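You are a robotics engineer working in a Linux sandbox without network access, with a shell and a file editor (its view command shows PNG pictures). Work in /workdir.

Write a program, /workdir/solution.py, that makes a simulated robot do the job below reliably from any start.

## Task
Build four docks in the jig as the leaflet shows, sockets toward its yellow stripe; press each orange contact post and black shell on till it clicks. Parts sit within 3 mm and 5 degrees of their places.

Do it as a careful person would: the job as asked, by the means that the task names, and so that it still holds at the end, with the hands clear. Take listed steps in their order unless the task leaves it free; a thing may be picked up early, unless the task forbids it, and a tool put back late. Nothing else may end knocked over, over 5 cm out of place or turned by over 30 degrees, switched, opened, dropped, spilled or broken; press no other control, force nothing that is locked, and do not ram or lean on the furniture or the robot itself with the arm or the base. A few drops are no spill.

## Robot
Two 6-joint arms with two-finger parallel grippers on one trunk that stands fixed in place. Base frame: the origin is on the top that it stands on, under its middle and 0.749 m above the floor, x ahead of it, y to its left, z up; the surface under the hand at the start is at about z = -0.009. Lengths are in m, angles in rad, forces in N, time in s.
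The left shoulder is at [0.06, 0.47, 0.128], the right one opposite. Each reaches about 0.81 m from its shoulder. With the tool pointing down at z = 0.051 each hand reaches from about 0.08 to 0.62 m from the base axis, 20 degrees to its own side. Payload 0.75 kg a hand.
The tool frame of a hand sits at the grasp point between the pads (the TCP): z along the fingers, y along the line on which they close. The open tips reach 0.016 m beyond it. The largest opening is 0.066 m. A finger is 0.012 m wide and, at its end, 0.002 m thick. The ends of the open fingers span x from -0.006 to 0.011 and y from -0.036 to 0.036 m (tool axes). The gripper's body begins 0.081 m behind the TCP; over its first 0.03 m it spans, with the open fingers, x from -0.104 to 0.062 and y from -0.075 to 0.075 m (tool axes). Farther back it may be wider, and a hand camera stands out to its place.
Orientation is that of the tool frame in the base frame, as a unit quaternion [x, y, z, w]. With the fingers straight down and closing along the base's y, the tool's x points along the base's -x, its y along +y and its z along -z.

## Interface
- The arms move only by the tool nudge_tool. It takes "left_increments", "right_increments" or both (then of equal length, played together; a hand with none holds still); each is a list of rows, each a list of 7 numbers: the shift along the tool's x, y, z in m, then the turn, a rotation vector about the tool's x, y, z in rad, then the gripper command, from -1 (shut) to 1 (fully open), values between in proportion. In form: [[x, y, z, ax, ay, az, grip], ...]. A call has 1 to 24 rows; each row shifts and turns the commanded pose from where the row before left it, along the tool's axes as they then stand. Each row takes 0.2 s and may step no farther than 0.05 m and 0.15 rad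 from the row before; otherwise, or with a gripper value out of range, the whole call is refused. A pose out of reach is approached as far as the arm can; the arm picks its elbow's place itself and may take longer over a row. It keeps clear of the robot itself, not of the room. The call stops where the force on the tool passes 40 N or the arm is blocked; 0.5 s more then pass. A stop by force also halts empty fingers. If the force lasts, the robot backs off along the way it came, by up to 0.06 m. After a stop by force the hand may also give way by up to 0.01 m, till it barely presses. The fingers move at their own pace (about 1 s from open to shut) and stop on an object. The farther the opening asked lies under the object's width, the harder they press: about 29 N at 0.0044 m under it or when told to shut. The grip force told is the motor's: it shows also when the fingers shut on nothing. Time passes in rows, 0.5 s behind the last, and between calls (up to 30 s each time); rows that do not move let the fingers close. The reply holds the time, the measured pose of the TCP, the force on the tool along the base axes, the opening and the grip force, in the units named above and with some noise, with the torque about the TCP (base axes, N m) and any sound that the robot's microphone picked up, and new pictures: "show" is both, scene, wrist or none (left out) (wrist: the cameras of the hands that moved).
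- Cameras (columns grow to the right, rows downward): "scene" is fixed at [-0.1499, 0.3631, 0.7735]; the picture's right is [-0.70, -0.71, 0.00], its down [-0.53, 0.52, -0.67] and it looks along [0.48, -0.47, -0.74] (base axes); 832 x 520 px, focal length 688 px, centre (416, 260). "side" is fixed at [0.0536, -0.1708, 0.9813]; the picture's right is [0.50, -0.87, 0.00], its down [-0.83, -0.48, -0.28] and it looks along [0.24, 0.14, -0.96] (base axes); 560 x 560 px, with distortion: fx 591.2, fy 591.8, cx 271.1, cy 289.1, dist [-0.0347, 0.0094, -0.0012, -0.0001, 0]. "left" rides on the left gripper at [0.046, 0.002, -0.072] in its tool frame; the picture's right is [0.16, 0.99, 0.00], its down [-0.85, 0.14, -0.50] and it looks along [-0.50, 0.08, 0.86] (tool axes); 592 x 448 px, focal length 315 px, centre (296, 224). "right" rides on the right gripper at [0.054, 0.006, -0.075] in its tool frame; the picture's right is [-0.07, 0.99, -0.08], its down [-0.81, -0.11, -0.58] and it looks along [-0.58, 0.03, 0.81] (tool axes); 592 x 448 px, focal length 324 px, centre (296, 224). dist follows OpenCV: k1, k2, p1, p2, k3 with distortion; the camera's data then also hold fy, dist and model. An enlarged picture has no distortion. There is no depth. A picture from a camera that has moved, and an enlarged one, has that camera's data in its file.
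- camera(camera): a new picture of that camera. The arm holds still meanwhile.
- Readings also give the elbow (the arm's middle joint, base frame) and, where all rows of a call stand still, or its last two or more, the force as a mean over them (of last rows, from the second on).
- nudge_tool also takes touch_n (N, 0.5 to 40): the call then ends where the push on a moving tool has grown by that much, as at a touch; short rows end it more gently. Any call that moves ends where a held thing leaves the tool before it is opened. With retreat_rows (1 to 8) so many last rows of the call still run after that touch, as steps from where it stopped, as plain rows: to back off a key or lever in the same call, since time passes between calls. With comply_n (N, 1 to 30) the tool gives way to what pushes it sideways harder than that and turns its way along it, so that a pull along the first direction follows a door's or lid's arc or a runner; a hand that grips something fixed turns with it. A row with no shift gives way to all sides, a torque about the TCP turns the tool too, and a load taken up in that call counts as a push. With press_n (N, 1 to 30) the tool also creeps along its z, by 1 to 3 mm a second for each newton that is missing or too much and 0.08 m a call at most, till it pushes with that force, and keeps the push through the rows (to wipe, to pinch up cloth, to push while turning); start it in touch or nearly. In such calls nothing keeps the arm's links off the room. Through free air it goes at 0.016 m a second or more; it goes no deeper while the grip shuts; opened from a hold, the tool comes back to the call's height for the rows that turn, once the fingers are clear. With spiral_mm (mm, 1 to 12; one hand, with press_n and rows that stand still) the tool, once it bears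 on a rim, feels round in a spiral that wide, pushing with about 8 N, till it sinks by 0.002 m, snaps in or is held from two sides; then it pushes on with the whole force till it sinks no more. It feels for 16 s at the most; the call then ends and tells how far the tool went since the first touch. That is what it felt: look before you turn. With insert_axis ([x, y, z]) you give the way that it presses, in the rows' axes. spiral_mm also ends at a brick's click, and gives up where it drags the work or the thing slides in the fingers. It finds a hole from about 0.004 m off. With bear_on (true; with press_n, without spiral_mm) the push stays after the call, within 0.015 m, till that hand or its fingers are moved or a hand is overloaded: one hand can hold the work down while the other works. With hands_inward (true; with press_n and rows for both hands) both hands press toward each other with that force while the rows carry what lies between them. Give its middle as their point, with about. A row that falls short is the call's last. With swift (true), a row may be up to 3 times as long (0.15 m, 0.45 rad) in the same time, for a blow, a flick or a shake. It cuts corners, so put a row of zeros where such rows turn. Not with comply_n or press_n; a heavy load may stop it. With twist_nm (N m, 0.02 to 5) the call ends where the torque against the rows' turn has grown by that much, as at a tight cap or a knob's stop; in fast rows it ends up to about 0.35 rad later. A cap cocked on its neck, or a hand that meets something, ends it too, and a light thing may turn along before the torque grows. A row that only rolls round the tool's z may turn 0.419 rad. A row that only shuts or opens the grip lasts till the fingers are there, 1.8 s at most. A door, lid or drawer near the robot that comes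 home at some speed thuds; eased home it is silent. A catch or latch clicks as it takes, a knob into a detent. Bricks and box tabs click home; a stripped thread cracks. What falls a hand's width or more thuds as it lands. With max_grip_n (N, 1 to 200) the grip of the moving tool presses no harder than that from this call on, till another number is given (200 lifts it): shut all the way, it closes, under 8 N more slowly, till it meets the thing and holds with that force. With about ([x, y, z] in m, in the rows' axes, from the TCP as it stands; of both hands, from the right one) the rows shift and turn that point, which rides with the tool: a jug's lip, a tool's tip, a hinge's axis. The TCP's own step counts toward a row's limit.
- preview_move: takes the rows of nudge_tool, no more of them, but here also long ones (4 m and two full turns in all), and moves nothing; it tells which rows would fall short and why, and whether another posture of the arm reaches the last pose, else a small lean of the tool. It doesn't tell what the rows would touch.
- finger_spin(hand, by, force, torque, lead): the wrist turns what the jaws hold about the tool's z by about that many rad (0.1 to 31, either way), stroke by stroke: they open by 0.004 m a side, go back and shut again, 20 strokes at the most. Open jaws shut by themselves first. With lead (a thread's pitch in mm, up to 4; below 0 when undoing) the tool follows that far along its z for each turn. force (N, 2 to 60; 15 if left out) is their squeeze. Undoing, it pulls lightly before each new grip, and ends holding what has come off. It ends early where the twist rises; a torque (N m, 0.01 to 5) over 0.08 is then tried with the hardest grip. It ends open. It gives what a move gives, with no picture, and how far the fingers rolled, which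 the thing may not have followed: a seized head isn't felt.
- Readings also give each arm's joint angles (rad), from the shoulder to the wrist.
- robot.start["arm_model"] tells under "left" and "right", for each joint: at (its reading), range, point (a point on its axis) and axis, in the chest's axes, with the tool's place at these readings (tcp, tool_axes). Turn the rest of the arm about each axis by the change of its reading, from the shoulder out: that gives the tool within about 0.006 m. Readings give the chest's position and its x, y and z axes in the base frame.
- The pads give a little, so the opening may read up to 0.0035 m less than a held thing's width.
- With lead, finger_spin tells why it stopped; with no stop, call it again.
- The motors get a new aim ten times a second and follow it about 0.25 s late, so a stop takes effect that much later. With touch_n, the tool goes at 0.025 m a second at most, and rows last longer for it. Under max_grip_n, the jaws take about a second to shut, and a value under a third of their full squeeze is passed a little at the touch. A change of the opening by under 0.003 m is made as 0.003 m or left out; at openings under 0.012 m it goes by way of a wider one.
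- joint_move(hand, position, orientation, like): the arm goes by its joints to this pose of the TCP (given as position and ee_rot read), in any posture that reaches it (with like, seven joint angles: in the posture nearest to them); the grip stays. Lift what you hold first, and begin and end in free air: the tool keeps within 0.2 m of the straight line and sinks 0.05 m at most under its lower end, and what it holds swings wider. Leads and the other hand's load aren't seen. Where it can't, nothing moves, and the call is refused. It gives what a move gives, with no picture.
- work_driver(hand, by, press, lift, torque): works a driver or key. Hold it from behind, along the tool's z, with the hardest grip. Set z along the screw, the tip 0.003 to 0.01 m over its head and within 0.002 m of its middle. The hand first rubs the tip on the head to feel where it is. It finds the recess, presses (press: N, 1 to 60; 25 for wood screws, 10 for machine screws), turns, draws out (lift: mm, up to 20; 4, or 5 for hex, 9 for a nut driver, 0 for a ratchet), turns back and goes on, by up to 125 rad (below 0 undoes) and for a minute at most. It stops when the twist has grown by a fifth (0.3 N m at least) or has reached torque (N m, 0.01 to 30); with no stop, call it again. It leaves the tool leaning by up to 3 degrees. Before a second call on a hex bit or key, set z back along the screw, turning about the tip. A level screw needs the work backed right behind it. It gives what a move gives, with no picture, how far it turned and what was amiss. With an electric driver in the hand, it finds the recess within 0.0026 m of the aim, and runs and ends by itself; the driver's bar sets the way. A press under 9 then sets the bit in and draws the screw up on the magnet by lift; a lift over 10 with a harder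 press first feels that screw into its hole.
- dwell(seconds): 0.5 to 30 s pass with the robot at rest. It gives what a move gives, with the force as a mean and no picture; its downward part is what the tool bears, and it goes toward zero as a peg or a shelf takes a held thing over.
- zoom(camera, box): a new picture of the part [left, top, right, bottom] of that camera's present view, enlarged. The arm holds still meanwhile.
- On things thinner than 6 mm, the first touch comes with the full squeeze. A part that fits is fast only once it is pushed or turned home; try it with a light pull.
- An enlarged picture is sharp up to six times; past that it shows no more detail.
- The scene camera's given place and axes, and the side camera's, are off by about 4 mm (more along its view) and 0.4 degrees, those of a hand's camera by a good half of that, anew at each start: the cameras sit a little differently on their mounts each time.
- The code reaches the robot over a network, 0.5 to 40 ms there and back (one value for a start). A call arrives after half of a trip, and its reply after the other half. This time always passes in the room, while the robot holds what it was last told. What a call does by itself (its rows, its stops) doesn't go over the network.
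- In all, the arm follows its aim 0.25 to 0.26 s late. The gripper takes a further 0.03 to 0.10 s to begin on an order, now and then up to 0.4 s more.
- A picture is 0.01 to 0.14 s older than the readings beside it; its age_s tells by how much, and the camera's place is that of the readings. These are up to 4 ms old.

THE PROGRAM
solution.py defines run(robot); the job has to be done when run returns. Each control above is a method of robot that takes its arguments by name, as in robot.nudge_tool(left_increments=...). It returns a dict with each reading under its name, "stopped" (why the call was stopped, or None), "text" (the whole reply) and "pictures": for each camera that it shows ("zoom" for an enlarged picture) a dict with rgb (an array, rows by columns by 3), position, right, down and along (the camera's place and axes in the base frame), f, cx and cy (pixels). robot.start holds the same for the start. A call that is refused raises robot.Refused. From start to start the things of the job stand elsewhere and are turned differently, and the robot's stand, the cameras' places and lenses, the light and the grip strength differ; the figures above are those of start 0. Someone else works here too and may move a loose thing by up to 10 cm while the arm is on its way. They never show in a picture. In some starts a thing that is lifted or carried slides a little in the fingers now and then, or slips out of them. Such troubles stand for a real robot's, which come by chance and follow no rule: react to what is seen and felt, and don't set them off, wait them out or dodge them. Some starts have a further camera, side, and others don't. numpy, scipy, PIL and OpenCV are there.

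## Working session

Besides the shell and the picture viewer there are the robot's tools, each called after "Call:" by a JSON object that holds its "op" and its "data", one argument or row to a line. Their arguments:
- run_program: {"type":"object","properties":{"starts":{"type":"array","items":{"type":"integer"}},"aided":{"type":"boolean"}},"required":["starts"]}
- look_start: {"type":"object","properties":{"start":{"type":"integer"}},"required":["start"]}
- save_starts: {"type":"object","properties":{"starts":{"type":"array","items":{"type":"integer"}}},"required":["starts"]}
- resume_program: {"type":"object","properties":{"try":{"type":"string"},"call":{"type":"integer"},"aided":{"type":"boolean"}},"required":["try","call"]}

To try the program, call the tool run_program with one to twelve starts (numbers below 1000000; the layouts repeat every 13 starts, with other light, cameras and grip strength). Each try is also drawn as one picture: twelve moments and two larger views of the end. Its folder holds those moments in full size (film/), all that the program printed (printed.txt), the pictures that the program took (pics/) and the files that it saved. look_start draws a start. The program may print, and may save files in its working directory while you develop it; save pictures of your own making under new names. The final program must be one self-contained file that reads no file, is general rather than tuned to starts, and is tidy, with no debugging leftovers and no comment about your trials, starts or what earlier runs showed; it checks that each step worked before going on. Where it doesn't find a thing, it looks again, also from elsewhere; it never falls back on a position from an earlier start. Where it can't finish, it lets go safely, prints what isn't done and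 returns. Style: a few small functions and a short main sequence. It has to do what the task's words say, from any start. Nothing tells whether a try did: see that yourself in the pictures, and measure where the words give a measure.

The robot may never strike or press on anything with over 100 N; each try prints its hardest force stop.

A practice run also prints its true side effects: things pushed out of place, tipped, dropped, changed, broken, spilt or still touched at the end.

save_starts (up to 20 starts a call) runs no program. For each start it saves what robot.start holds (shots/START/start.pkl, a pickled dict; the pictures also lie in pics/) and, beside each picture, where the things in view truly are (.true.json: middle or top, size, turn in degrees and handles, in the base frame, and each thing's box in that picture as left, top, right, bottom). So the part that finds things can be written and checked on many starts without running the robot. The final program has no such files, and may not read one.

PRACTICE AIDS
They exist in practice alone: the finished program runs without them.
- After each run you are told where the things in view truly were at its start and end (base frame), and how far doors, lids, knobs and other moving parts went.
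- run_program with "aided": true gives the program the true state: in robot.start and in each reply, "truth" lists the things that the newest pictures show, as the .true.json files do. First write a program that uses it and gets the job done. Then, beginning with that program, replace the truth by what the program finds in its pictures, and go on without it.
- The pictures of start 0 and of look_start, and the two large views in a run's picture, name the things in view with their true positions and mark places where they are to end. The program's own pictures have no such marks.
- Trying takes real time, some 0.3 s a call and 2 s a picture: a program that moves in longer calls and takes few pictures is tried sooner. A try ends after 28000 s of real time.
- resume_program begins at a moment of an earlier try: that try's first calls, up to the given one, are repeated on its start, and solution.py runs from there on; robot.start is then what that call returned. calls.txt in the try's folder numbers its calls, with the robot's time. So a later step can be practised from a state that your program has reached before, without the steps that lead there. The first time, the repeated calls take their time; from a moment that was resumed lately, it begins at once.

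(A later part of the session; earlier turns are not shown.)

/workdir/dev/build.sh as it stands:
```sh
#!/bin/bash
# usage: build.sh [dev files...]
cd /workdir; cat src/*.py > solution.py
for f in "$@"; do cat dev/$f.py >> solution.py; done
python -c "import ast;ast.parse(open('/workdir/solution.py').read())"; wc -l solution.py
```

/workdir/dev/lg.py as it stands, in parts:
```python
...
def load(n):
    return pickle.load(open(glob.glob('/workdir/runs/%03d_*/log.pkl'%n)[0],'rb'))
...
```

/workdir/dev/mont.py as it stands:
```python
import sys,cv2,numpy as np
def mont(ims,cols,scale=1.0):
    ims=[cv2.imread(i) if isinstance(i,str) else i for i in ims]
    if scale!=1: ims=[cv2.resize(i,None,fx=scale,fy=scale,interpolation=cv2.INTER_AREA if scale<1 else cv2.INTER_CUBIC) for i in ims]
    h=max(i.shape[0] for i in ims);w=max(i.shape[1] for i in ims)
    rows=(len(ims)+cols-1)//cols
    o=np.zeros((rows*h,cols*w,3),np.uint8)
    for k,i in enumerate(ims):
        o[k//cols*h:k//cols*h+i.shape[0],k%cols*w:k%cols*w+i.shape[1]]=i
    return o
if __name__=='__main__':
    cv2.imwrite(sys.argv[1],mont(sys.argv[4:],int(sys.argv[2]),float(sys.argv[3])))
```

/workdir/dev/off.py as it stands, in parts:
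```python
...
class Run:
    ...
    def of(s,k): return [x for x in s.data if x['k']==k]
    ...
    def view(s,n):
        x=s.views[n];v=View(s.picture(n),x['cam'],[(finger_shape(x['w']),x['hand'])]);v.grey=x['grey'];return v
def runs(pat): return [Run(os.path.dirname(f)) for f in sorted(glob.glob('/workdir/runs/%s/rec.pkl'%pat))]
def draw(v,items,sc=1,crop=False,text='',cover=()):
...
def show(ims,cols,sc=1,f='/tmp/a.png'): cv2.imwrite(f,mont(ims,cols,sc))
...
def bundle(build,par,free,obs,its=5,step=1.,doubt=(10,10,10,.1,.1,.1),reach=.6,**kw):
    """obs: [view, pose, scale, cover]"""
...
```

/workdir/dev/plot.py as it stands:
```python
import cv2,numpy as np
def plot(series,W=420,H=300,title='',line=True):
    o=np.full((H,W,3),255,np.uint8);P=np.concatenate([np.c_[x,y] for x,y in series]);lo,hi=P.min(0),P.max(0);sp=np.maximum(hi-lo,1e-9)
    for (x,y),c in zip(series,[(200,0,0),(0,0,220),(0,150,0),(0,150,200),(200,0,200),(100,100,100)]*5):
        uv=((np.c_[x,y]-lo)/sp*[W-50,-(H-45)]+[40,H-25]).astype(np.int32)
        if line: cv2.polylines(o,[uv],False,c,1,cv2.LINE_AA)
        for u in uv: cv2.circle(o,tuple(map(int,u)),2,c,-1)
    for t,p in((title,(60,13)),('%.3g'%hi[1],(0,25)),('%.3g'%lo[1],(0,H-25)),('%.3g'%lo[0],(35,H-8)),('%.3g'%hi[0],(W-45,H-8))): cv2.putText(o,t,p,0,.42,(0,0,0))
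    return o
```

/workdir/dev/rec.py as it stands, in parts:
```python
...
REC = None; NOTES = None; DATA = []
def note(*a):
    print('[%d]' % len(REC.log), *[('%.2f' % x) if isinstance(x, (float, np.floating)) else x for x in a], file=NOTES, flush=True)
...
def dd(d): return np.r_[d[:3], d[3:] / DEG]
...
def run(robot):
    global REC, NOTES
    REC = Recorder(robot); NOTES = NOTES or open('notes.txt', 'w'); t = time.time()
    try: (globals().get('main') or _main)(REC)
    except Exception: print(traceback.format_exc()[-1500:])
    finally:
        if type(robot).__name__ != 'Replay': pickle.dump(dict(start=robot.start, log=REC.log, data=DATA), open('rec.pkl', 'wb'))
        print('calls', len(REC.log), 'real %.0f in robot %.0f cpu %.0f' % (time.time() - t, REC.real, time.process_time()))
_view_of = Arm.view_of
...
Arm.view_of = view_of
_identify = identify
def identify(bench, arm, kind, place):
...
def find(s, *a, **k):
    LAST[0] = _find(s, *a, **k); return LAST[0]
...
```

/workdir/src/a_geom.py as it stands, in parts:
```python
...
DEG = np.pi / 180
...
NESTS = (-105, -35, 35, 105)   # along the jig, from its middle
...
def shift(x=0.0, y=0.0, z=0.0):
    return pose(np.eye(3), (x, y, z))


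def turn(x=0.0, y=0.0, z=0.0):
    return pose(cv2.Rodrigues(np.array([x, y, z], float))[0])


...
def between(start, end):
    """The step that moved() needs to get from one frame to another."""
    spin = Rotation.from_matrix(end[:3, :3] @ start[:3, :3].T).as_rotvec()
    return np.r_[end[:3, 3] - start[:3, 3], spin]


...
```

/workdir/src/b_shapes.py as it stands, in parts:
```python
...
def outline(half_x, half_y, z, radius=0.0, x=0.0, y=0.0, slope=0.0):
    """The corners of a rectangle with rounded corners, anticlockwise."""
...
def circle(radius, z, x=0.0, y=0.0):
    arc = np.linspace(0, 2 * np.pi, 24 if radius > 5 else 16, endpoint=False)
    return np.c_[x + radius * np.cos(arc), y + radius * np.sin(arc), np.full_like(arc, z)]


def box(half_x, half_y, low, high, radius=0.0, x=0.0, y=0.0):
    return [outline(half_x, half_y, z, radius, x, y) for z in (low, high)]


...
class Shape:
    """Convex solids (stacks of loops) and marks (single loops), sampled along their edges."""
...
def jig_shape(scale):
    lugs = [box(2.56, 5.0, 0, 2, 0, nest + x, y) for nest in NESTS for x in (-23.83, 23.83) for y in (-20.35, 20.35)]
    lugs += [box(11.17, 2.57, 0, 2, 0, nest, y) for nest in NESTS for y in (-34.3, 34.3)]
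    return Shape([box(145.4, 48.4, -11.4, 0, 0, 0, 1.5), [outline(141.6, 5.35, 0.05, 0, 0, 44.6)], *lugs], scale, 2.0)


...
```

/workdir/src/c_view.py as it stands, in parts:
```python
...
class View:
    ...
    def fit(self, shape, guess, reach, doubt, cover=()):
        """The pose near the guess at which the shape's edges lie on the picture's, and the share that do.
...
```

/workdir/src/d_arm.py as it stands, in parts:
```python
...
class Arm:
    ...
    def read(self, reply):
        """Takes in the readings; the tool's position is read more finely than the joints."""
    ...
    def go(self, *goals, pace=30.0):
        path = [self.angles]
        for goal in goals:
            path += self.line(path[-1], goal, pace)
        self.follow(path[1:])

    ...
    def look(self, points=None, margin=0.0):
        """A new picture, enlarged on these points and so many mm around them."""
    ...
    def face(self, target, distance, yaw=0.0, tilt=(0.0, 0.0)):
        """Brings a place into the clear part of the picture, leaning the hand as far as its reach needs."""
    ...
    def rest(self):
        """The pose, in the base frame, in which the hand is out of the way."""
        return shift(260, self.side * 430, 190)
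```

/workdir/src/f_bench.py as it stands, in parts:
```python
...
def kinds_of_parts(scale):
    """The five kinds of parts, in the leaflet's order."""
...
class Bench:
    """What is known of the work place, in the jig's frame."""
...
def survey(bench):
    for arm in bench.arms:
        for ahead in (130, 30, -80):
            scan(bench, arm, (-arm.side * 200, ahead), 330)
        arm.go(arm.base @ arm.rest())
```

View /tmp/a.png

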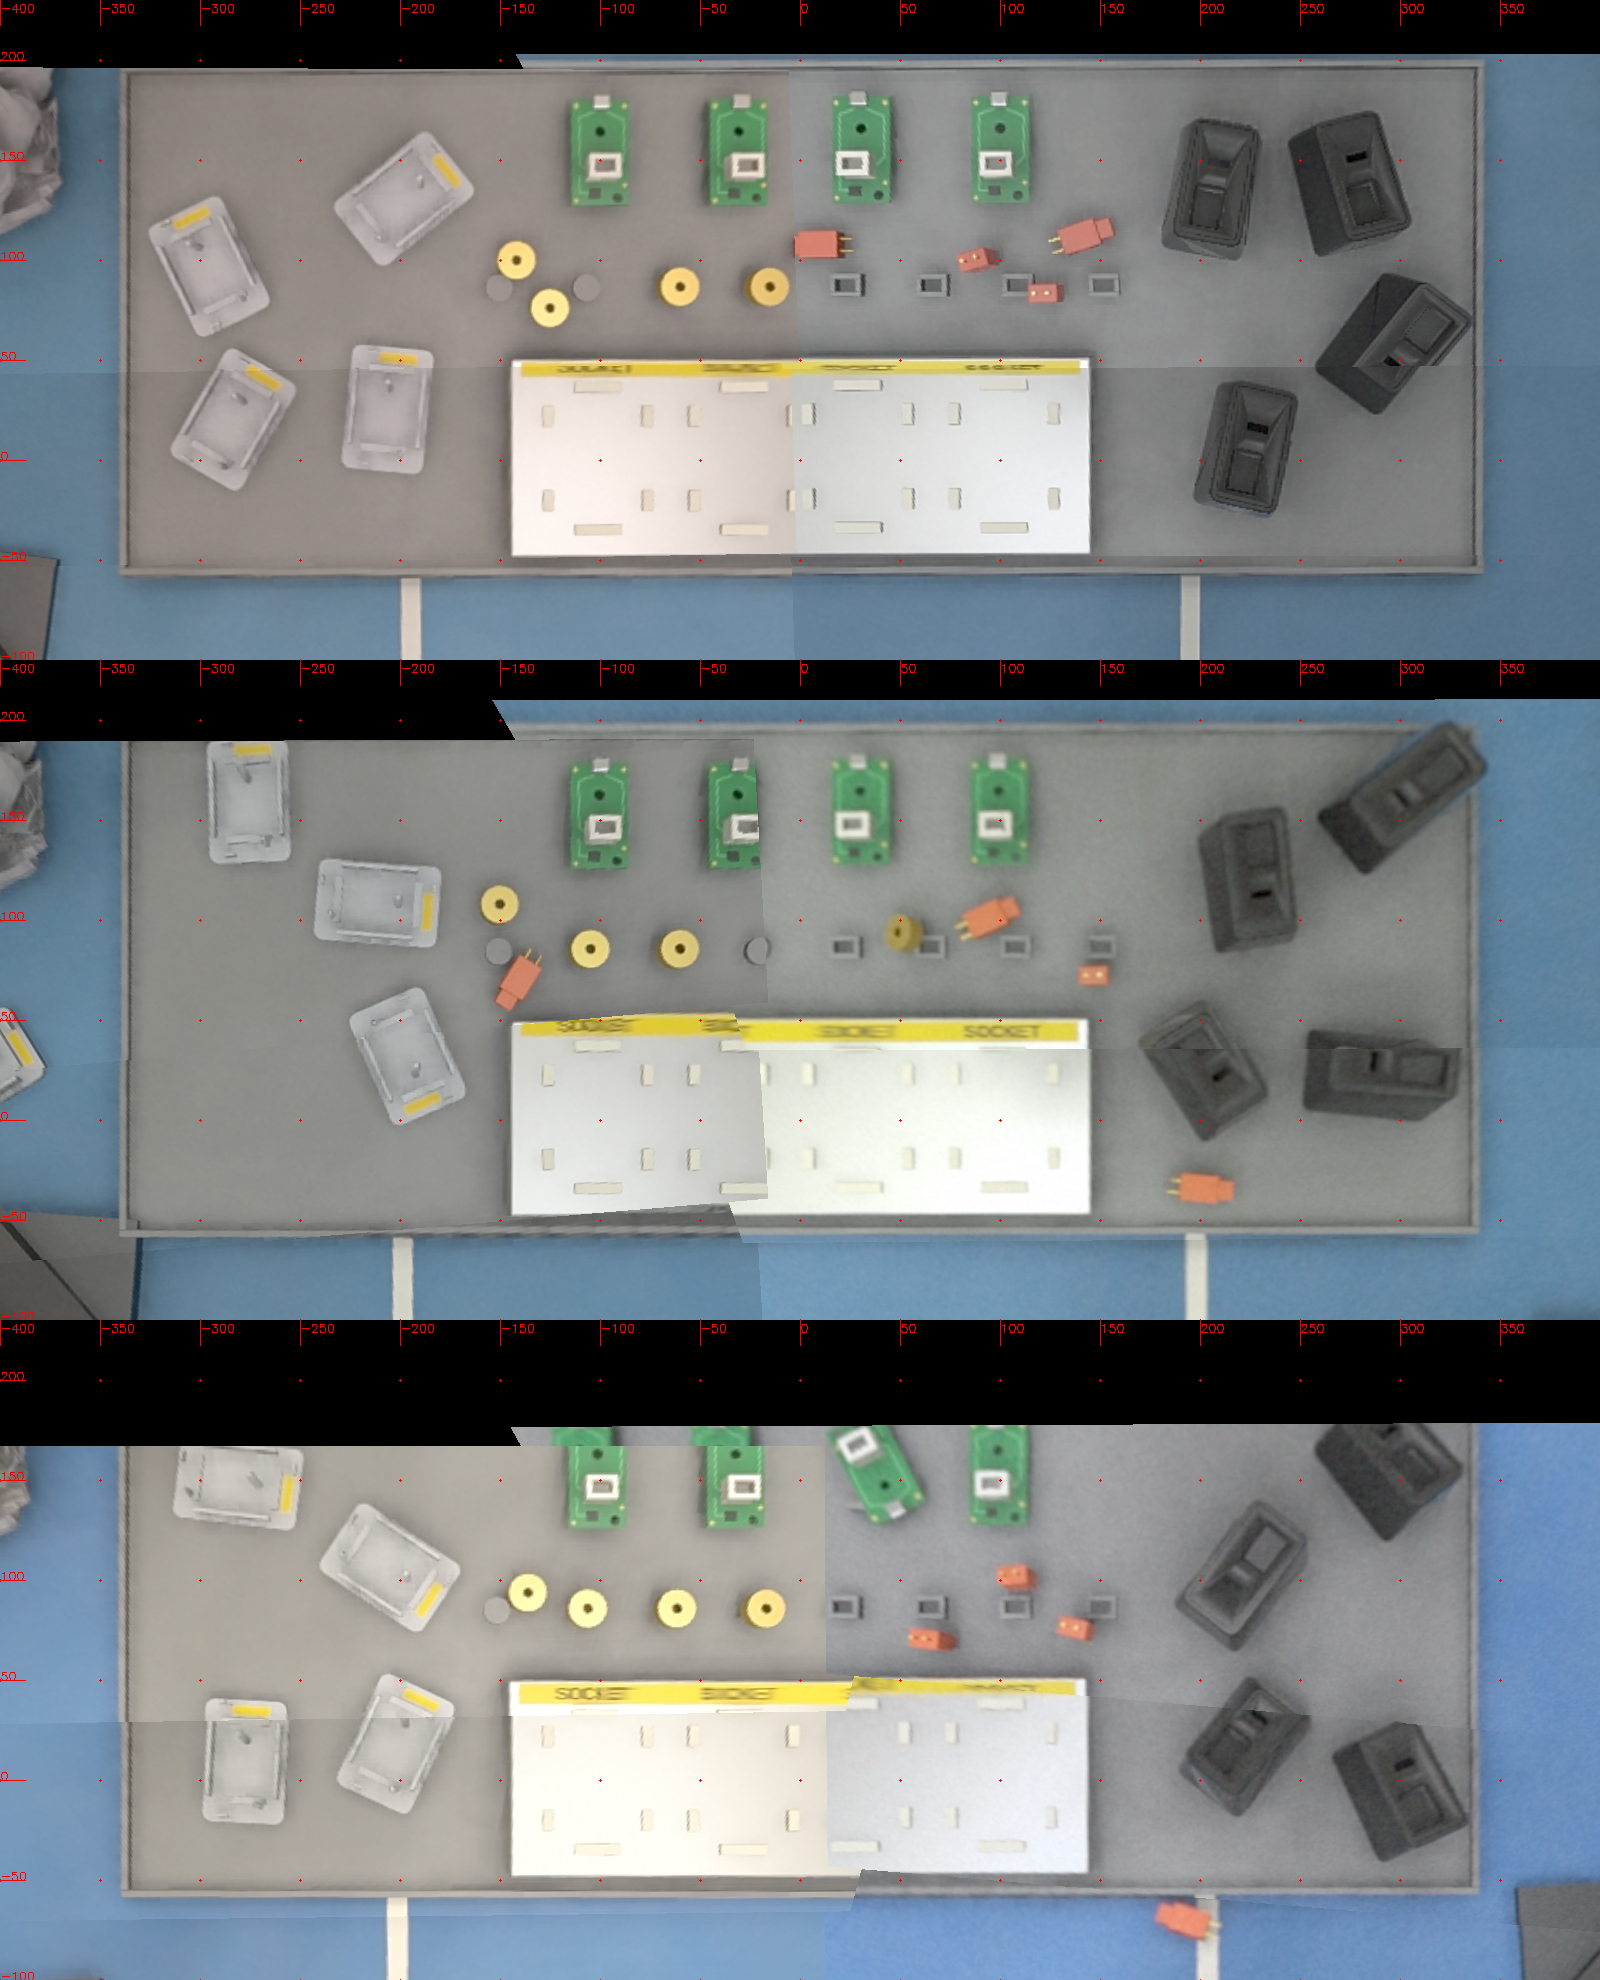

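```bash
cd /workdir && cat >> dev/rec.py <<'E'
import os, resource
class _P(pickle.Pickler):
    def persistent_id(s, o):
        if o is REC: return 'robot'
        if isinstance(o, Kind): return 'kind ' + o.name
        if isinstance(o, type) and o.__name__ in ('Arm', 'Chain', 'Part', 'Shape', 'Bench'): return o.__name__
def checkpoint(bench, tag='', **extra):
    with open('state_%d.pkl' % len(REC.log), 'wb') as f:
        pickle.dump(bench.scale, f); _P(f).dump((dict(arms=bench.arms, loose=bench.loose, docks=bench.docks), extra))
    note('CHECKPOINT', tag)
def restore(path=None):
    f = open(path or open('/workdir/dev/resume.txt').read().strip(), 'rb'); scale = pickle.load(f)
    g = globals(); keep = g['Arm'], g['calibrate']; g['Arm'] = lambda *a: None; g['calibrate'] = lambda a: scale
    kinds = kinds_of_parts(scale)
    class U(pickle.Unpickler):
        def persistent_load(s, k):
            return REC if k == 'robot' else keep[0] if k == 'Arm' else [x for x in kinds if x.name == k[5:]][0] if k.startswith('kind ') else g[k]
    d, extra = U(f).load(); arms = list(d['arms']); g['Arm'] = lambda *a: arms.pop(0)
    b = Bench(REC); g['Arm'], g['calibrate'] = keep; b.__dict__.update(d); b.kinds = kinds
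    for a in b.arms:
        if a.name + '_width' in REC.start:
            old = a.hand; a.read(REC.start); note('restored', a.name, dd(between(old, a.hand)))
    return b, extra
E
sed -i "s/time.process_time()))/time.process_time()), 'MB', resource.getrusage(0).ru_maxrss \/\/ 1024)/" dev/rec.py
cat > dev/m3.py <<'E'
def main(robot):
    b=Bench(robot);survey(b);print('%.3f'%b.scale,[sum(p.kind is k for p in b.loose) for k in b.kinds]);checkpoint(b,'surveyed')
    s=b.scale
    for arm,spots in zip(b.arms,([(-105,0,0),(-130,86,-9),(-100,153,-8),(-335,-52,-11),(-145,-47,-5)],[(105,0,0),(130,87,-9),(100,153,-8)])):
        for p in spots:
            p=np.array(p)*s
            for yaw,tilt in((0,(0,0)),(0,(40,0)),(-arm.side*70,(0,-arm.side*45))):
                try: arm.face(p,170,yaw*DEG,np.multiply(tilt,DEG))
                except Trouble as e: note(e);continue
                arm.look([p],42);note('closeup',p,yaw,tilt)
        arm.go(arm.base@arm.rest())
E
dev/build.sh rec m3
```

```text
813 solution.py
```

Call:
{"op": "run_program", "data": {
  "starts": [0,5]
}}

```text
start 0: the program ran to its end; ended at 806 s after 268 calls; force stops 0; side effects: none; picture: runs/012_start0/film.png
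truly, at the start (base frame, m): base plate middle [0.25, 0.165, 0.006], turned -108.0 degrees; circuit board middle [0.41, 0.063, 0.008], turned -83.0 degrees; ring weight middle [0.33, 0.122, 0.0], turned -154.0 degrees; base plate middle [0.276, 0.243, 0.006], turned -29.0 degrees; circuit board middle [0.418, -0.005, 0.008], turned -83.0 degrees; ring weight middle [0.342, 0.061, 0.004], turned -83.0 degrees; base plate middle [0.354, 0.167, 0.006], turned -109.0 degrees; circuit board middle [0.426, -0.073, 0.008], turned -83.0 degrees; ring weight middle [0.333, 0.029, 0.0], turned -47.0 degrees; base plate middle [0.369, 0.239, 0.006], turned -66.0 degrees; circuit board middle [0.435, -0.141, 0.008], turned -83.0 degrees; ring weight middle [0.355, -0.009, 0.0], turned -35.0 degrees; contact post middle [0.354, -0.09, 0.013], turned 96.0 degrees; dock shell middle [0.315, -0.267, 0.017], turned -49.0 degrees; contact post middle [0.38, -0.126, 0.001], turned 176.0 degrees; dock shell middle [0.302, -0.343, 0.017], turned 90.0 degrees
truly, at the end (base frame, m): base plate middle [0.25, 0.165, 0.006], turned -108.0 degrees; circuit board middle [0.41, 0.063, 0.008], turned -83.0 degrees; ring weight middle [0.33, 0.122, 0.0], turned -154.0 degrees; base plate middle [0.276, 0.243, 0.006], turned -29.0 degrees; circuit board middle [0.418, -0.005, 0.008], turned -83.0 degrees; ring weight middle [0.342, 0.061, 0.004], turned -83.0 degrees; base plate middle [0.354, 0.167, 0.006], turned -109.0 degrees; circuit board middle [0.426, -0.073, 0.008], turned -83.0 degrees; ring weight middle [0.333, 0.029, 0.0], turned -47.0 degrees; base plate middle [0.369, 0.239, 0.006], turned -66.0 degrees; circuit board middle [0.435, -0.141, 0.008], turned -83.0 degrees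; ring weight middle [0.355, -0.009, 0.0], turned -35.0 degrees; contact post middle [0.354, -0.09, 0.013], turned 96.0 degrees; dock shell middle [0.315, -0.267, 0.017], turned -49.0 degrees; contact post middle [0.38, -0.126, 0.001], turned 176.0 degrees; dock shell middle [0.302, -0.343, 0.017], turned 90.0 degrees
1.004 [4, 4, 4, 4, 4]
calls 268 real 610 in robot 588 cpu 24 MB 526

start 5: the program ran to its end; ended at 790 s after 266 calls; force stops 0; side effects: none; picture: runs/012_start5/film.png
truly, at the start (base frame, m): base plate middle [0.269, 0.197, 0.012], turned -88.0 degrees; circuit board middle [0.416, 0.105, 0.015], turned -83.0 degrees; ring weight middle [0.355, 0.141, 0.006], turned 121.0 degrees; base plate middle [0.253, 0.277, 0.012], turned -112.0 degrees; circuit board middle [0.426, 0.034, 0.015], turned -83.0 degrees; ring weight middle [0.332, 0.12, 0.006], turned 108.0 degrees; base plate middle [0.38, 0.203, 0.012], turned -134.0 degrees; circuit board middle [0.435, -0.037, 0.015], turned -83.0 degrees; ring weight middle [0.352, 0.057, 0.01], turned -83.0 degrees; base plate middle [0.331, 0.3, 0.012], turned -57.0 degrees; circuit board middle [0.444, -0.108, 0.015], turned -83.0 degrees; ring weight middle [0.357, 0.011, 0.01], turned -83.0 degrees; contact post middle [0.383, -0.021, 0.007], turned 8.0 degrees; dock shell middle [0.304, -0.254, 0.024], turned 85.0 degrees; contact post middle [0.405, -0.155, 0.007], turned -154.0 degrees; dock shell middle [0.37, -0.319, 0.024], turned -119.0 degrees
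truly, at the end (base frame, m): base plate middle [0.269, 0.197, 0.012], turned -88.0 degrees; circuit board middle [0.416, 0.105, 0.015], turned -83.0 degrees; ring weight middle [0.355, 0.141, 0.006], turned 121.0 degrees; base plate middle [0.253, 0.277, 0.012], turned -112.0 degrees; circuit board middle [0.426, 0.034, 0.015], turned -83.0 degrees; ring weight middle [0.332, 0.12, 0.006], turned 108.0 degrees; base plate middle [0.38, 0.203, 0.012], turned -134.0 degrees; circuit board middle [0.435, -0.037, 0.015], turned -83.0 degrees; ring weight middle [0.352, 0.057, 0.01], turned -83.0 degrees; base plate middle [0.331, 0.3, 0.012], turned -57.0 degrees; circuit board middle [0.444, -0.108, 0.015], turned -83.0 degrees; ring weight middle [0.357, 0.011, 0.01], turned -83.0 degrees; contact post middle [0.383, -0.021, 0.007], turned 8.0 degrees; dock shell middle [0.304, -0.254, 0.024], turned 85.0 degrees; contact post middle [0.405, -0.155, 0.007], turned -154.0 degrees; dock shell middle [0.37, -0.319, 0.024], turned -119.0 degrees
1.053 [6, 4, 5, 4, 4]
calls 266 real 593 in robot 572 cpu 22 MB 479
```

```bash
cd /workdir/dev && cat > j6.py <<'E'
from off import *
r=runs('012_start0')[0];ns=[int(l[1:l.index(']')]) for l in open(r.dir+'/notes.txt') if 'closeup' in l]
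show([draw(r.view(n),[],.6,text=str(n)) for n in ns[:24]],6,.9)
E
python j6.py; free -m; cat /sys/fs/cgroup/memory.max; python -c "
import resource,numpy,cv2,scipy.optimize,scipy.spatial;print(resource.getrusage(0).ru_maxrss//1024)"
```

```text
               total        used        free      shared  buff/cache   available
Mem:            3984         360        3356          13         491        3624
Swap:              0           0           0
89cat: /sys/fs/cgroup/memory.max: No such file or directory
```

View /tmp/a.png

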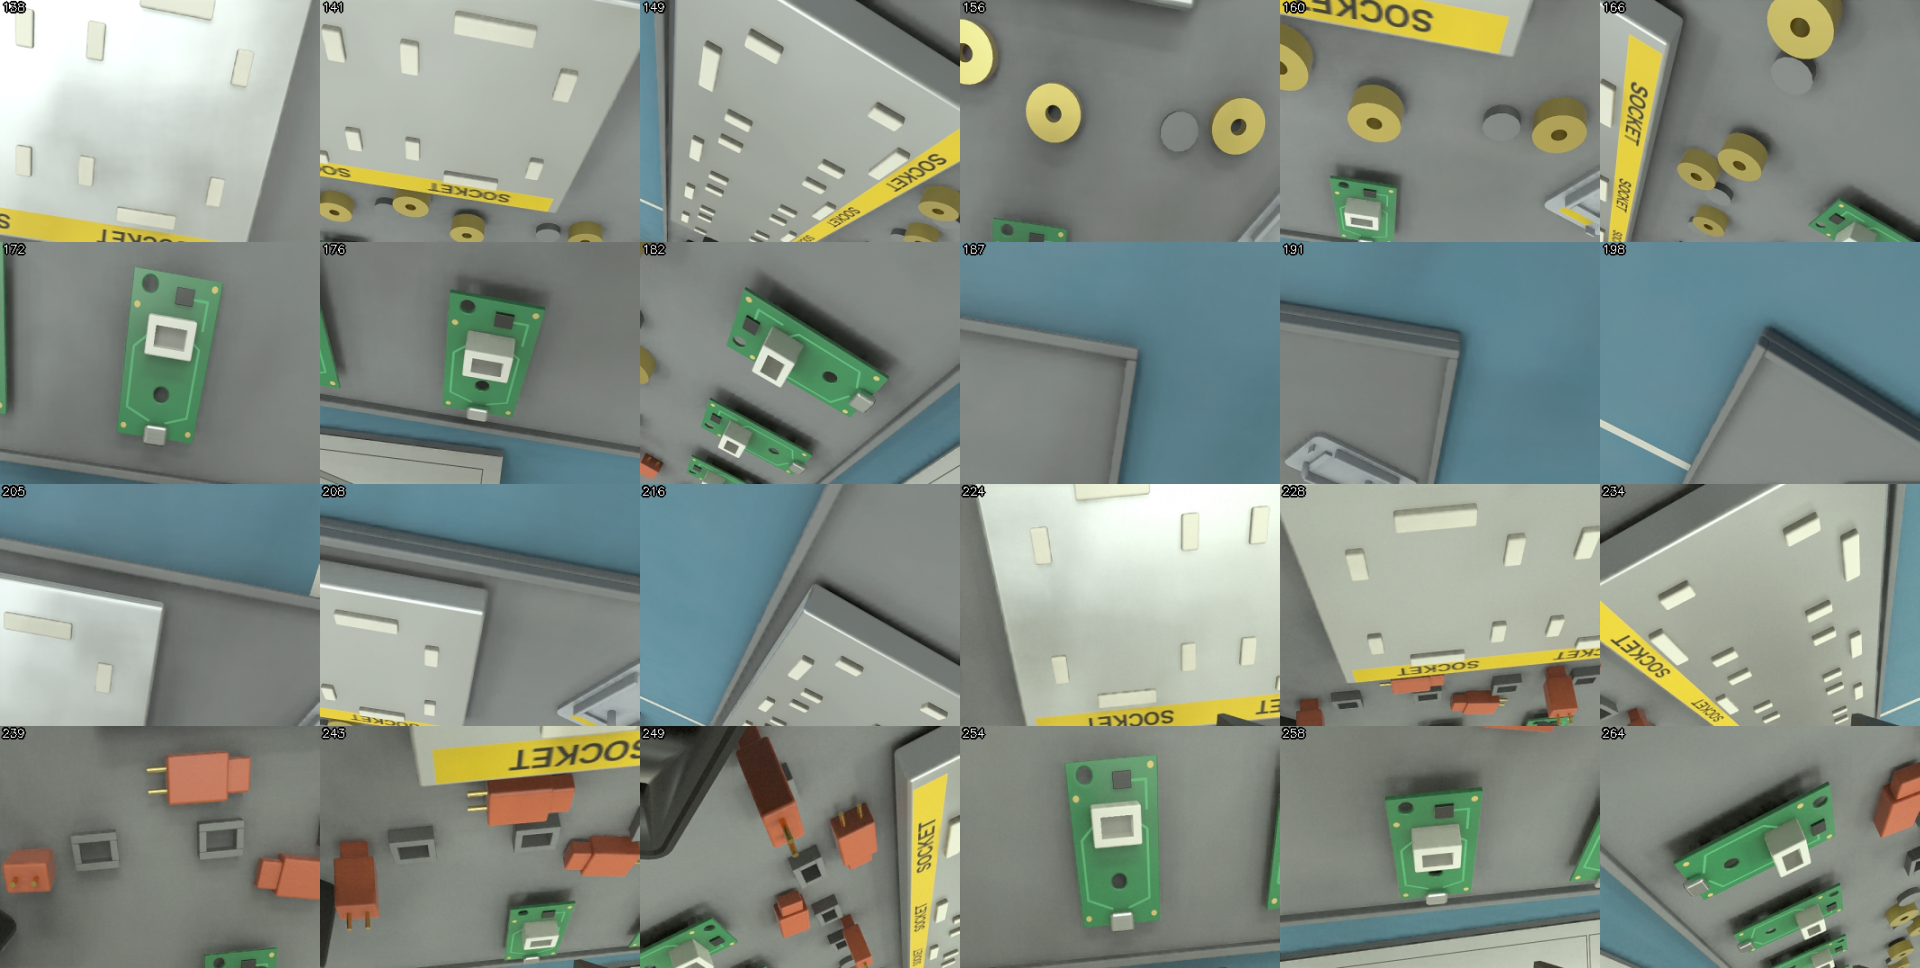

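```bash
cd /workdir/dev && cat > j7.py <<'E'
from off import *
import inspect
def jig(lx=2.56,ly=5.,lh=2.,px=23.83,py=20.35,ex=11.17,ey=2.57,qy=34.3,hx=145.4,y0=-46.9,y1=49.9,sx=141.6,s0=39.25,s1=49.95,sz=.05,tz=0.,bz=-11.4):
    lugs=[box(lx,ly,0,lh,0,n+x,y) for n in NESTS for x in(-px,px) for y in(-py,py)]+[box(ex,ey,0,lh,0,n,y) for n in NESTS for y in(-qy,qy)]
    return [box(hx,(y1-y0)/2,bz,tz,0,0,(y0+y1)/2),[outline(sx,(s1-s0)/2,sz,0,0,(s0+s1)/2)],*lugs]
def fix(pr=6.5,px=-151,pdx=44.7,py=86,z=-11.4,ph=4,hx=23,hdx=42.7,hy=87,hh=4.5,a=7.3,b=5.3,ia=5.,ib=3.1):
    return [[circle(pr,h,px+pdx*k,py) for h in(z,z+ph)] for k in range(4)]+[p for k in range(4) for p in(box(a,b,z,z+hh,0,hx+hdx*k,hy),[outline(ia,ib,z+hh+.05,0,hx+hdx*k,hy)])]
def rim(x=338,y0=-55,y1=197,w=2,z=-11.4,h=4,t=-17):
    return [box(x+w,w,z,z+h,0,0,y) for y in(y0,y1)]+[box(w,(y1-y0)/2,z,z+h,0,s*x,(y0+y1)/2) for s in(1,-1)]+[box(x+w,(y1-y0)/2+w,t,z,0,0,(y0+y1)/2)]
P=lambda f:{k:v.default for k,v in inspect.signature(f).parameters.items()}
def obs(idx):
    o=[]
    for r in runs('012_*'):
        ns=[int(l[1:l.index(']')]) for l in open(r.dir+'/notes.txt') if 'closeup' in l];K={k.name:k for k in kinds_of_parts(r.scale)}
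        cov=[(K[n].shape,T) for n,T in r.of('identify')[-1]['parts']]
        o+=[[r.view(ns[i]),np.eye(4),r.scale,cov] for i in idx]
    return o
ims=[]
for f,idx,doubt,reach in((jig,[0,1,2,12,13,14,15,16,17],(3,3,3,.01,.01,.01),1.),(fix,[3,4,5,18,19,20],(.3,.3,.3,.001,.001,.001),3),(rim,[9,10,11,12,13,14,7,8,22,23],(.3,.3,.3,.001,.001,.001),3)):
    o=obs(idx);p=bundle(f,P(f),list(P(f)),o,its=8,doubt=doubt,reach=reach);E=np.array([dd(between(np.eye(4),x[1])) for x in o]);print(E.mean(0),E.std(0))
    ims+=[draw(x[0],[(Shape(f(**p),x[2]),x[1])],1) for x in (o[2],o[4],o[5])]
show(ims,3)
E
python j7.py
```

```text
lx=2.64(0.01), ly=5.09(0.01), lh=1.69(0.01), px=23.85(0.01), py=20.40(0.01), ex=11.21(0.01), ey=2.70(0.01), qy=34.33(0.01), hx=145.74(0.02), y0=-47.49(0.02), y1=49.41(0.03), sx=141.61(0.71), s0=39.26(0.71), s1=49.58(0.04), sz=-0.36(0.04), tz=-0.20(0.02), bz=-11.57(0.02) score 0.84 rms 0.463
[ 0.41  0.36 -0.56 -0.19  0.03  0.01] [1.67 1.01 2.39 0.71 0.67 0.14]
pr=6.55(0.01), px=-151.25(0.07), pdx=44.28(0.04), py=87.18(0.07), z=-12.88(0.07), ph=4.04(0.05), hx=24.58(0.11), hdx=42.63(0.03), hy=86.95(0.07), hh=4.66(0.03), a=7.52(0.01), b=5.64(0.01), ia=5.15(0.02), ib=3.24(0.01) score 0.712 rms 0.473
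[ 0.01  0.14 -0.05  0.01  0.05 -0.02] [0.36 0.6  0.29 0.03 0.07 0.09]
x=339.10(0.07), y0=-54.54(0.06), y1=197.23(0.10), w=1.67(0.00), z=-13.81(0.09), h=3.51(0.01), t=-19.73(0.09) score 0.92 rms 0.454
[ 0.07  0.34 -0.54 -0.02 -0.01  0.03] [0.31 0.81 0.81 0.21 0.1  0.1 ]
```

View /tmp/a.png

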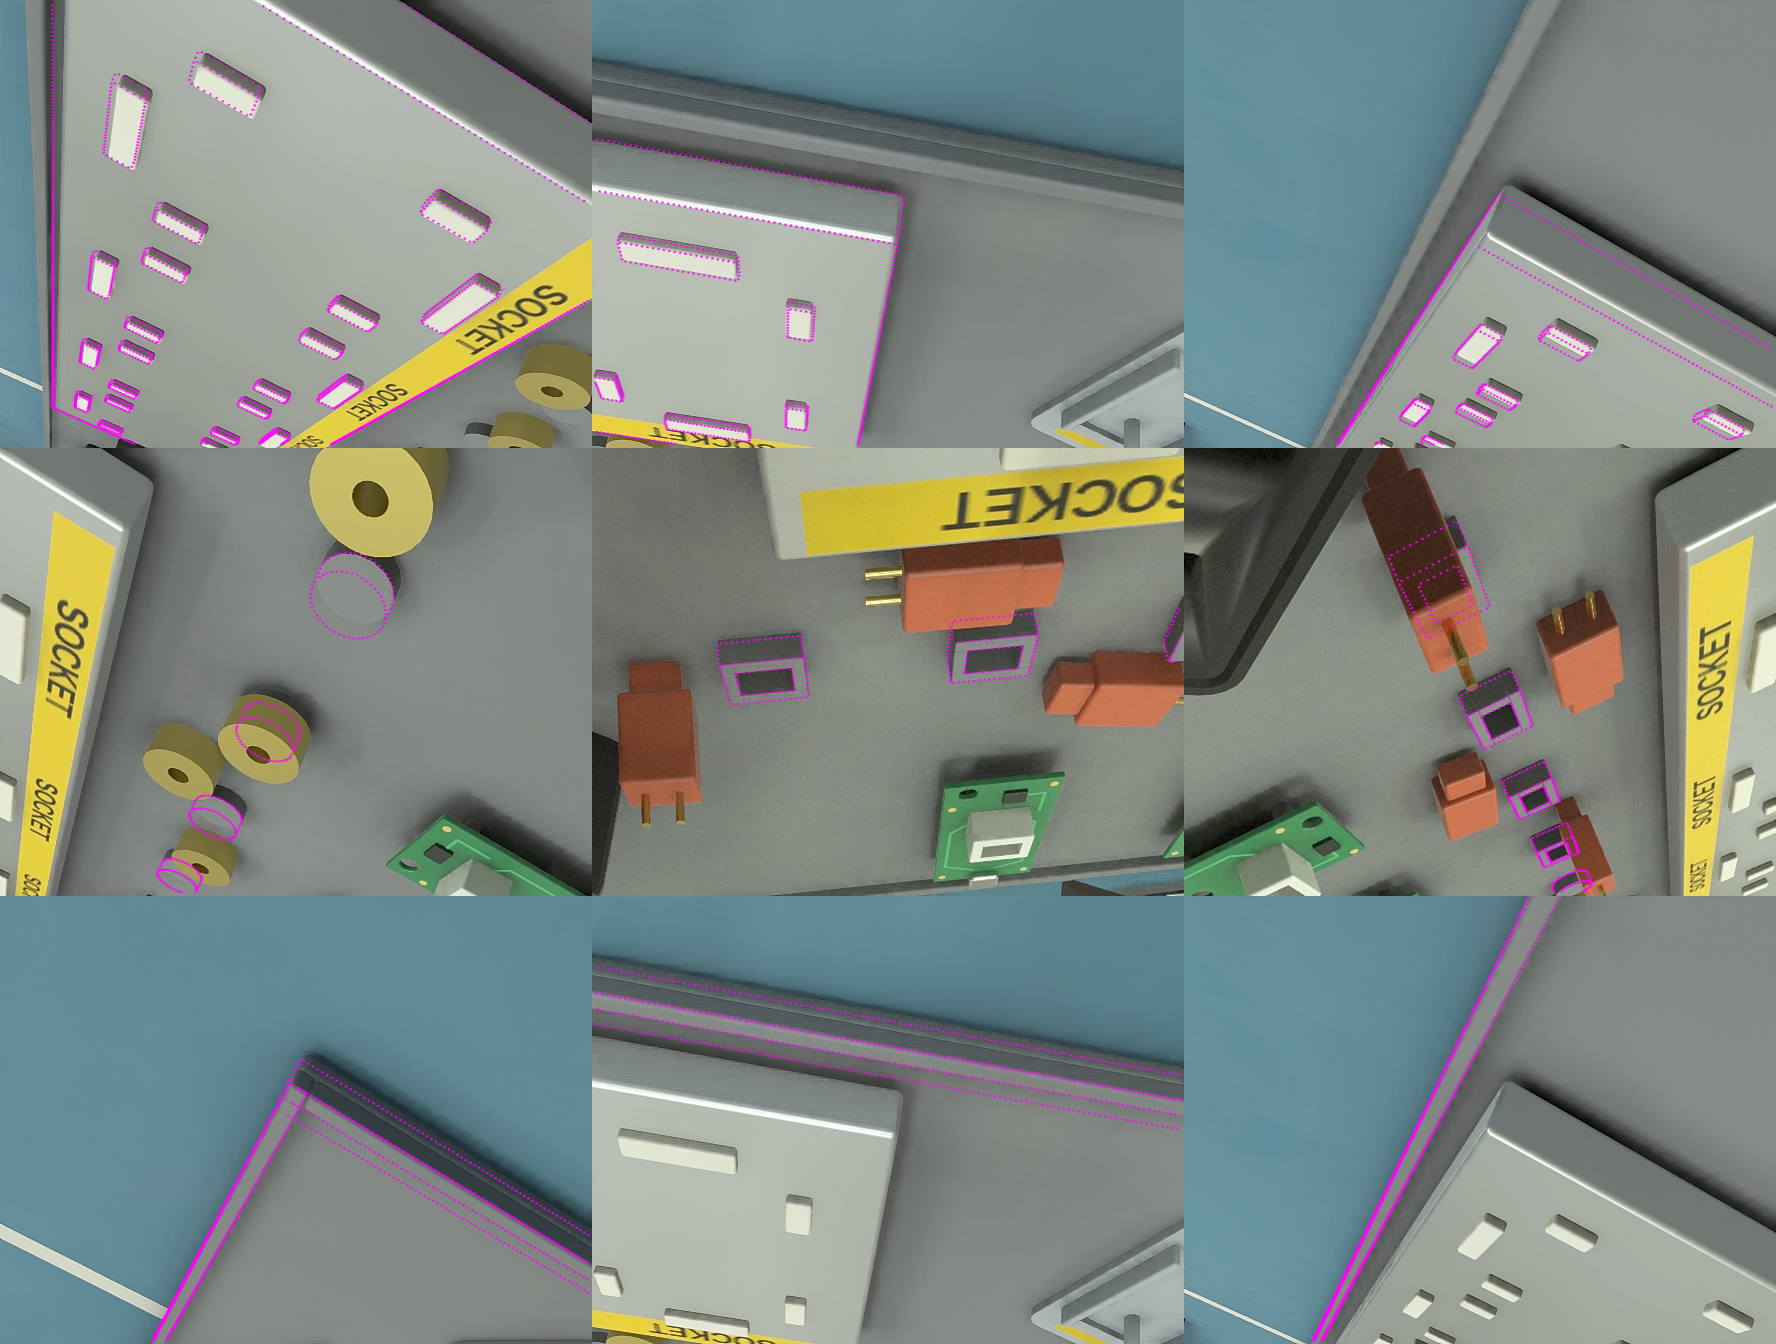

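```bash
cd /workdir/dev && sed -n '1,/^ims=\[\]/p' j7.py > j8.py && cat >> j8.py <<'E'
import resource
mb=lambda:resource.getrusage(0).ru_maxrss//1024
o=obs([0,1,2,12,13,14,15,16,17]);print(mb())
for r in runs('012_*')+runs('011_start2[04]'):
    ks=[d['k'] for d in r.data];V=[d for d in r.data[:ks.index('identify')] if d['k']=='view'][:-1]
    o+=[[r.view(d['n']),np.eye(4),r.scale,()] for h in('left','right') for d in [d for d in V if d['h']==h][-5:]]
print(mb())
for x in o:
    J=jig_shape(x[2]);x[1],s=x[0].find(J,[turn(z=by*DEG)@shift(z=z) for by in(0,-.5,.5) for z in(-3,0,3)],8,(10,10,10,.1,.1,.1),x[3]);x[1],s=x[0].fit(J,x[1],2,(10,10,10,.1,.1,.1),x[3])
print(mb())
f=jig;p=bundle(f,P(f),[k for k in P(f) if k not in('sz','tz')],o,its=8,doubt=(3,3,3,.02,.02,.02),reach=.8);E=np.array([dd(between(np.eye(4),x[1])) for x in o]);print(E[:18])
show([draw(x[0],[(Shape(f(**p),x[2],2.),x[1])],1) for x in (o[2],o[4],o[5])],3)
E
python j8.py
```

```text
195
365
368Traceback (most recent call last):
  File "/workdir/dev/j8.py", line 29, in <module>
    f=jig;p=bundle(f,P(f),[k for k in P(f) if k not in('sz','tz')],o,its=8,doubt=(3,3,3,.02,.02,.02),reach=.8);E=np.array([dd(between(np.eye(4),x[1])) for x in o]);print(E[:18])
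            ~~~~~~^^^^^^^^^^^^^^^^^^^^^^^^^^^^^^^^^^^^^^^^^^^^^^^^^^^^^^^^^^^^^^^^^^^^^^^^^^^^^^^^^^^^^^^^^^^^
  File "/workdir/dev/off.py", line 49, in bundle
    X,J,m,w=resid(v,S,T,cov);i=tree.query(apply(inv(T),X)/s)[1];rs.append(np.sqrt((w*m*m).sum()/w.sum()))
            ~~~~~^^^^^^^^^^^
  File "/workdir/dev/off.py", line 34, in resid
    off,cnt=v.steps(px,nr,R);L=cnt*np.exp(-.5*(off/(R/3))**2);W=L.sum(1);m=(L*off).sum(1)/(W+1e-9);w=w*W/(W+.25)
            ~~~~~~~^^^^^^^^^
  File "/workdir/src/c_view.py", line 43, in steps
    tones = sum(cv2.remap(self.tones, lines + by * aside, None, cv2.INTER_CUBIC, borderMode=cv2.BORDER_REPLICATE)
            ~~~^^^^^^^^^^^^^^^^^^^^^^^^^^^^^^^^^^^^^^^^^^^^^^^^^^^^^^^^^^^^^^^^^^^^^^^^^^^^^^^^^^^^^^^^^^^^^^^^^^
                for by in (-1.5, 0, 1.5)) / 3
                ^^^^^^^^^^^^^^^^^^^^^^^^^
  File "/workdir/src/c_view.py", line 43, in <genexpr>
    tones = sum(cv2.remap(self.tones, lines + by * aside, None, cv2.INTER_CUBIC, borderMode=cv2.BORDER_REPLICATE)
                ~~~~~~~~~^^^^^^^^^^^^^^^^^^^^^^^^^^^^^^^^^^^^^^^^^^^^^^^^^^^^^^^^^^^^^^^^^^^^^^^^^^^^^^^^^^^^^^^^
cv2.error: OpenCV(4.12.0) /io/opencv/modules/imgproc/src/imgwarp.cpp:1703: error: (-215:Assertion failed) !_map1.empty() in function 'remap'
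```

View /tmp/a.png

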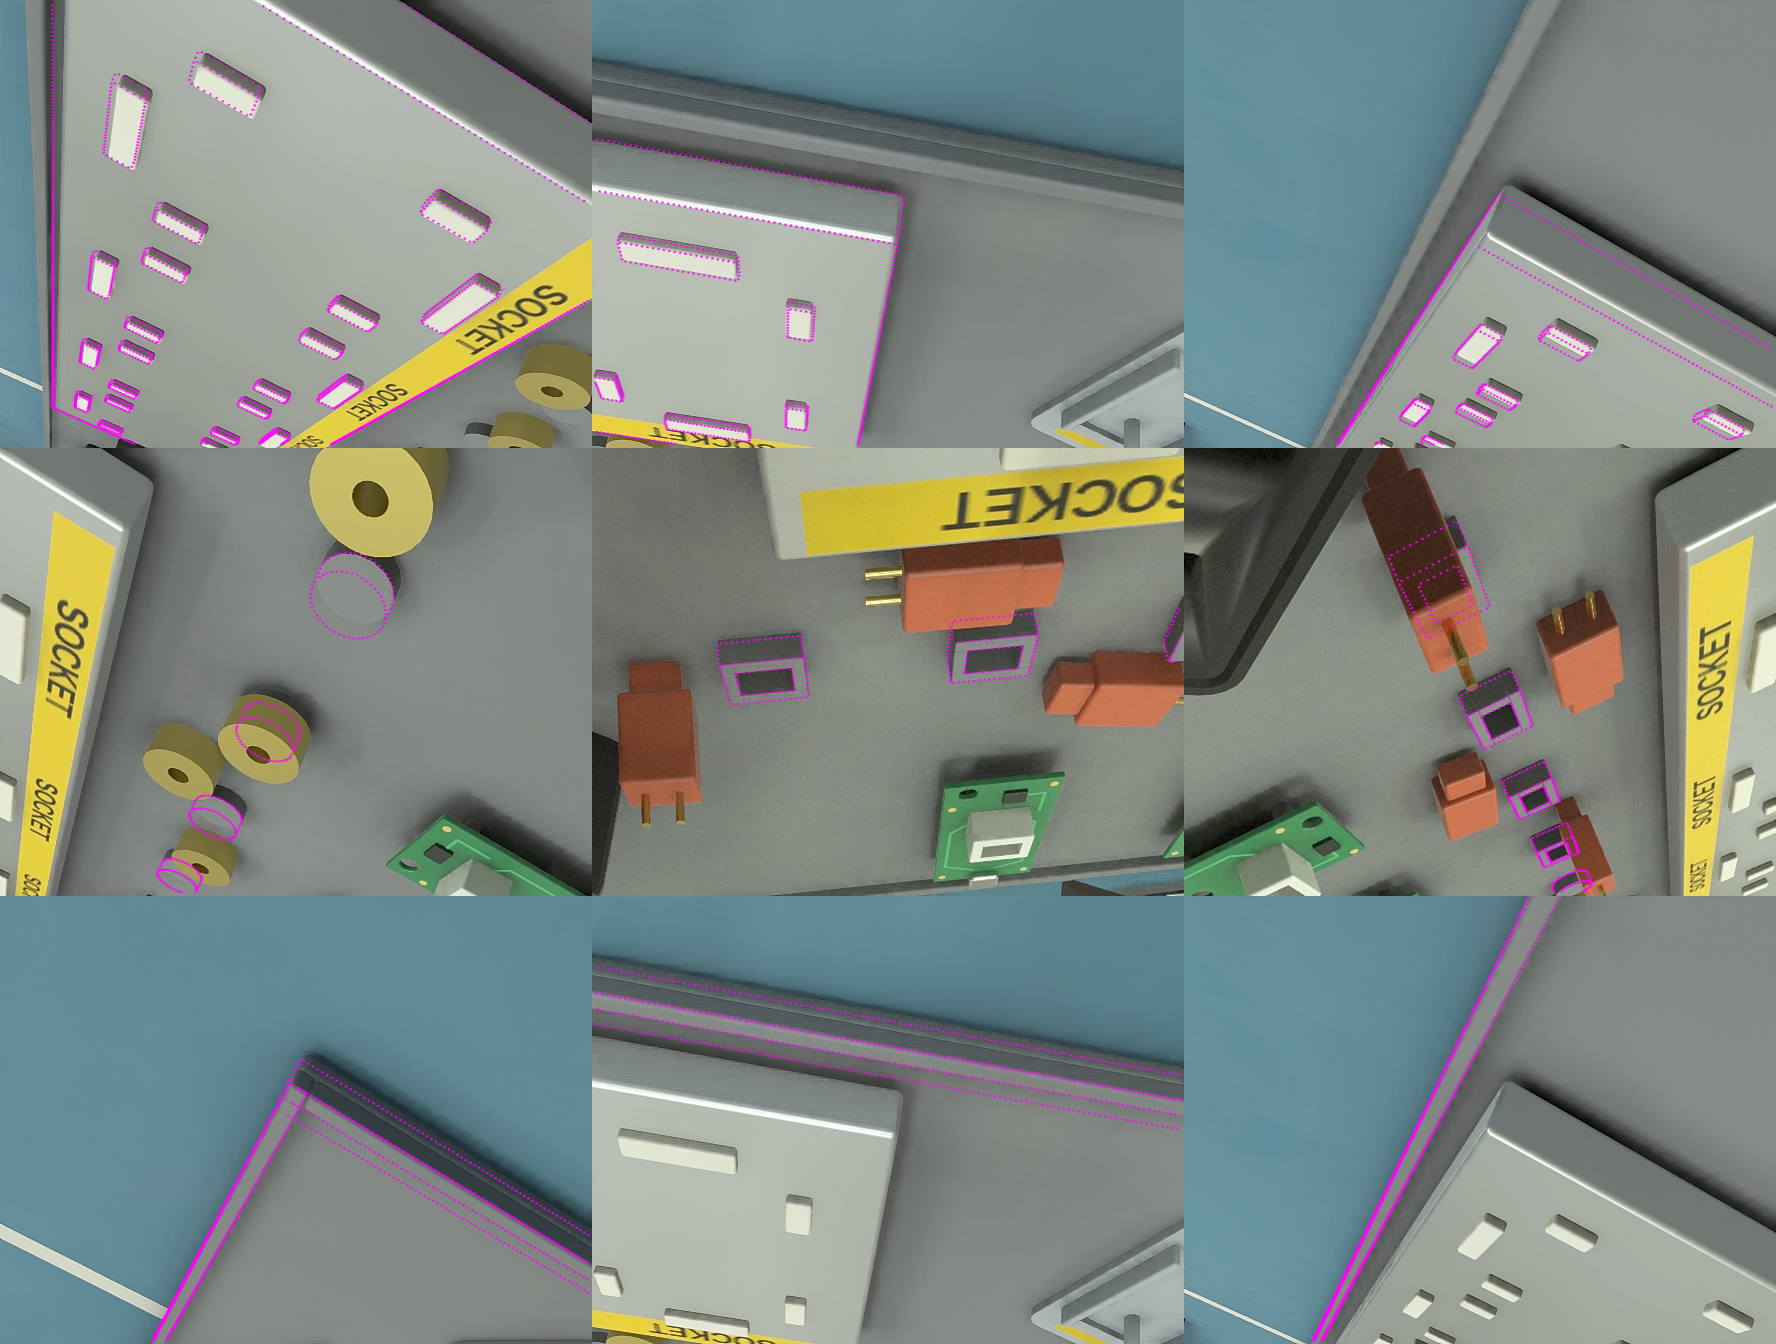

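```bash
cd /workdir/dev && sed -i "s/resource.getrusage(0).ru_maxrss \/\/ 1024/[int(l.split()[1])\/\/1024 for l in open('\/proc\/self\/status') if l[:5] in('VmHWM','VmRSS')]/" rec.py && sed -i 's/^f=jig;p=/o=[x for x in o if x[0].fit(jig_shape(x[2]),x[1],1,(3,3,3,.02,.02,.02))[1]>.75];print(len(o));f=jig;p=/' j8.py && python j8.py
```

```text
194
365
368
55
lx=2.59(0.00), ly=5.01(0.00), lh=2.23(0.01), px=23.83(0.00), py=20.38(0.01), ex=11.17(0.01), ey=2.61(0.00), qy=34.33(0.01), hx=145.59(0.01), y0=-46.80(0.01), y1=49.93(0.01), sx=141.55(0.03), s0=39.46(0.01), s1=49.90(0.01), bz=-11.59(0.02) score 0.97 rms 0.357
[[ 0.33  0.2  -1.22 -0.03  0.26  0.1 ]
 [ 0.2   0.05 -1.31 -0.22 -0.04  0.17]
 [-1.38  0.96 -1.86 -0.19 -0.02  0.13]
 [-0.13 -0.85 10.86  7.17 -3.59 -0.12]
 [-0.53 -0.41 -1.43 -0.38 -0.09 -0.12]
 [-3.19  1.49 -1.82 -0.23  0.13  0.19]
 [-0.1   0.14 -0.87  0.87  0.04 -0.06]
 [ 1.25  0.24 -2.09  0.3   0.04 -0.14]
 [ 1.25  0.82 -1.49  0.29  0.13  0.13]
 [-0.01 -0.34 -0.54  0.38  0.06 -0.08]
 [-0.3  -0.56 -1.13 -0.11  0.01 -0.09]
 [-1.66  1.93 -1.45 -0.15  0.1   0.13]
 [-0.32 -0.12 -0.54 -1.93 -0.35  0.03]
 [-0.41 -0.85 -1.02 -0.15  0.02 -0.04]
 [-3.7   1.59 -1.88 -0.4   0.31  0.13]
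 [ 0.05  0.46 -0.64  0.85  0.12 -0.09]
 [ 0.71  0.16 -1.37  0.24  0.09 -0.13]
 [ 1.34  3.05 -0.79  0.21  0.15 -0.23]]
```

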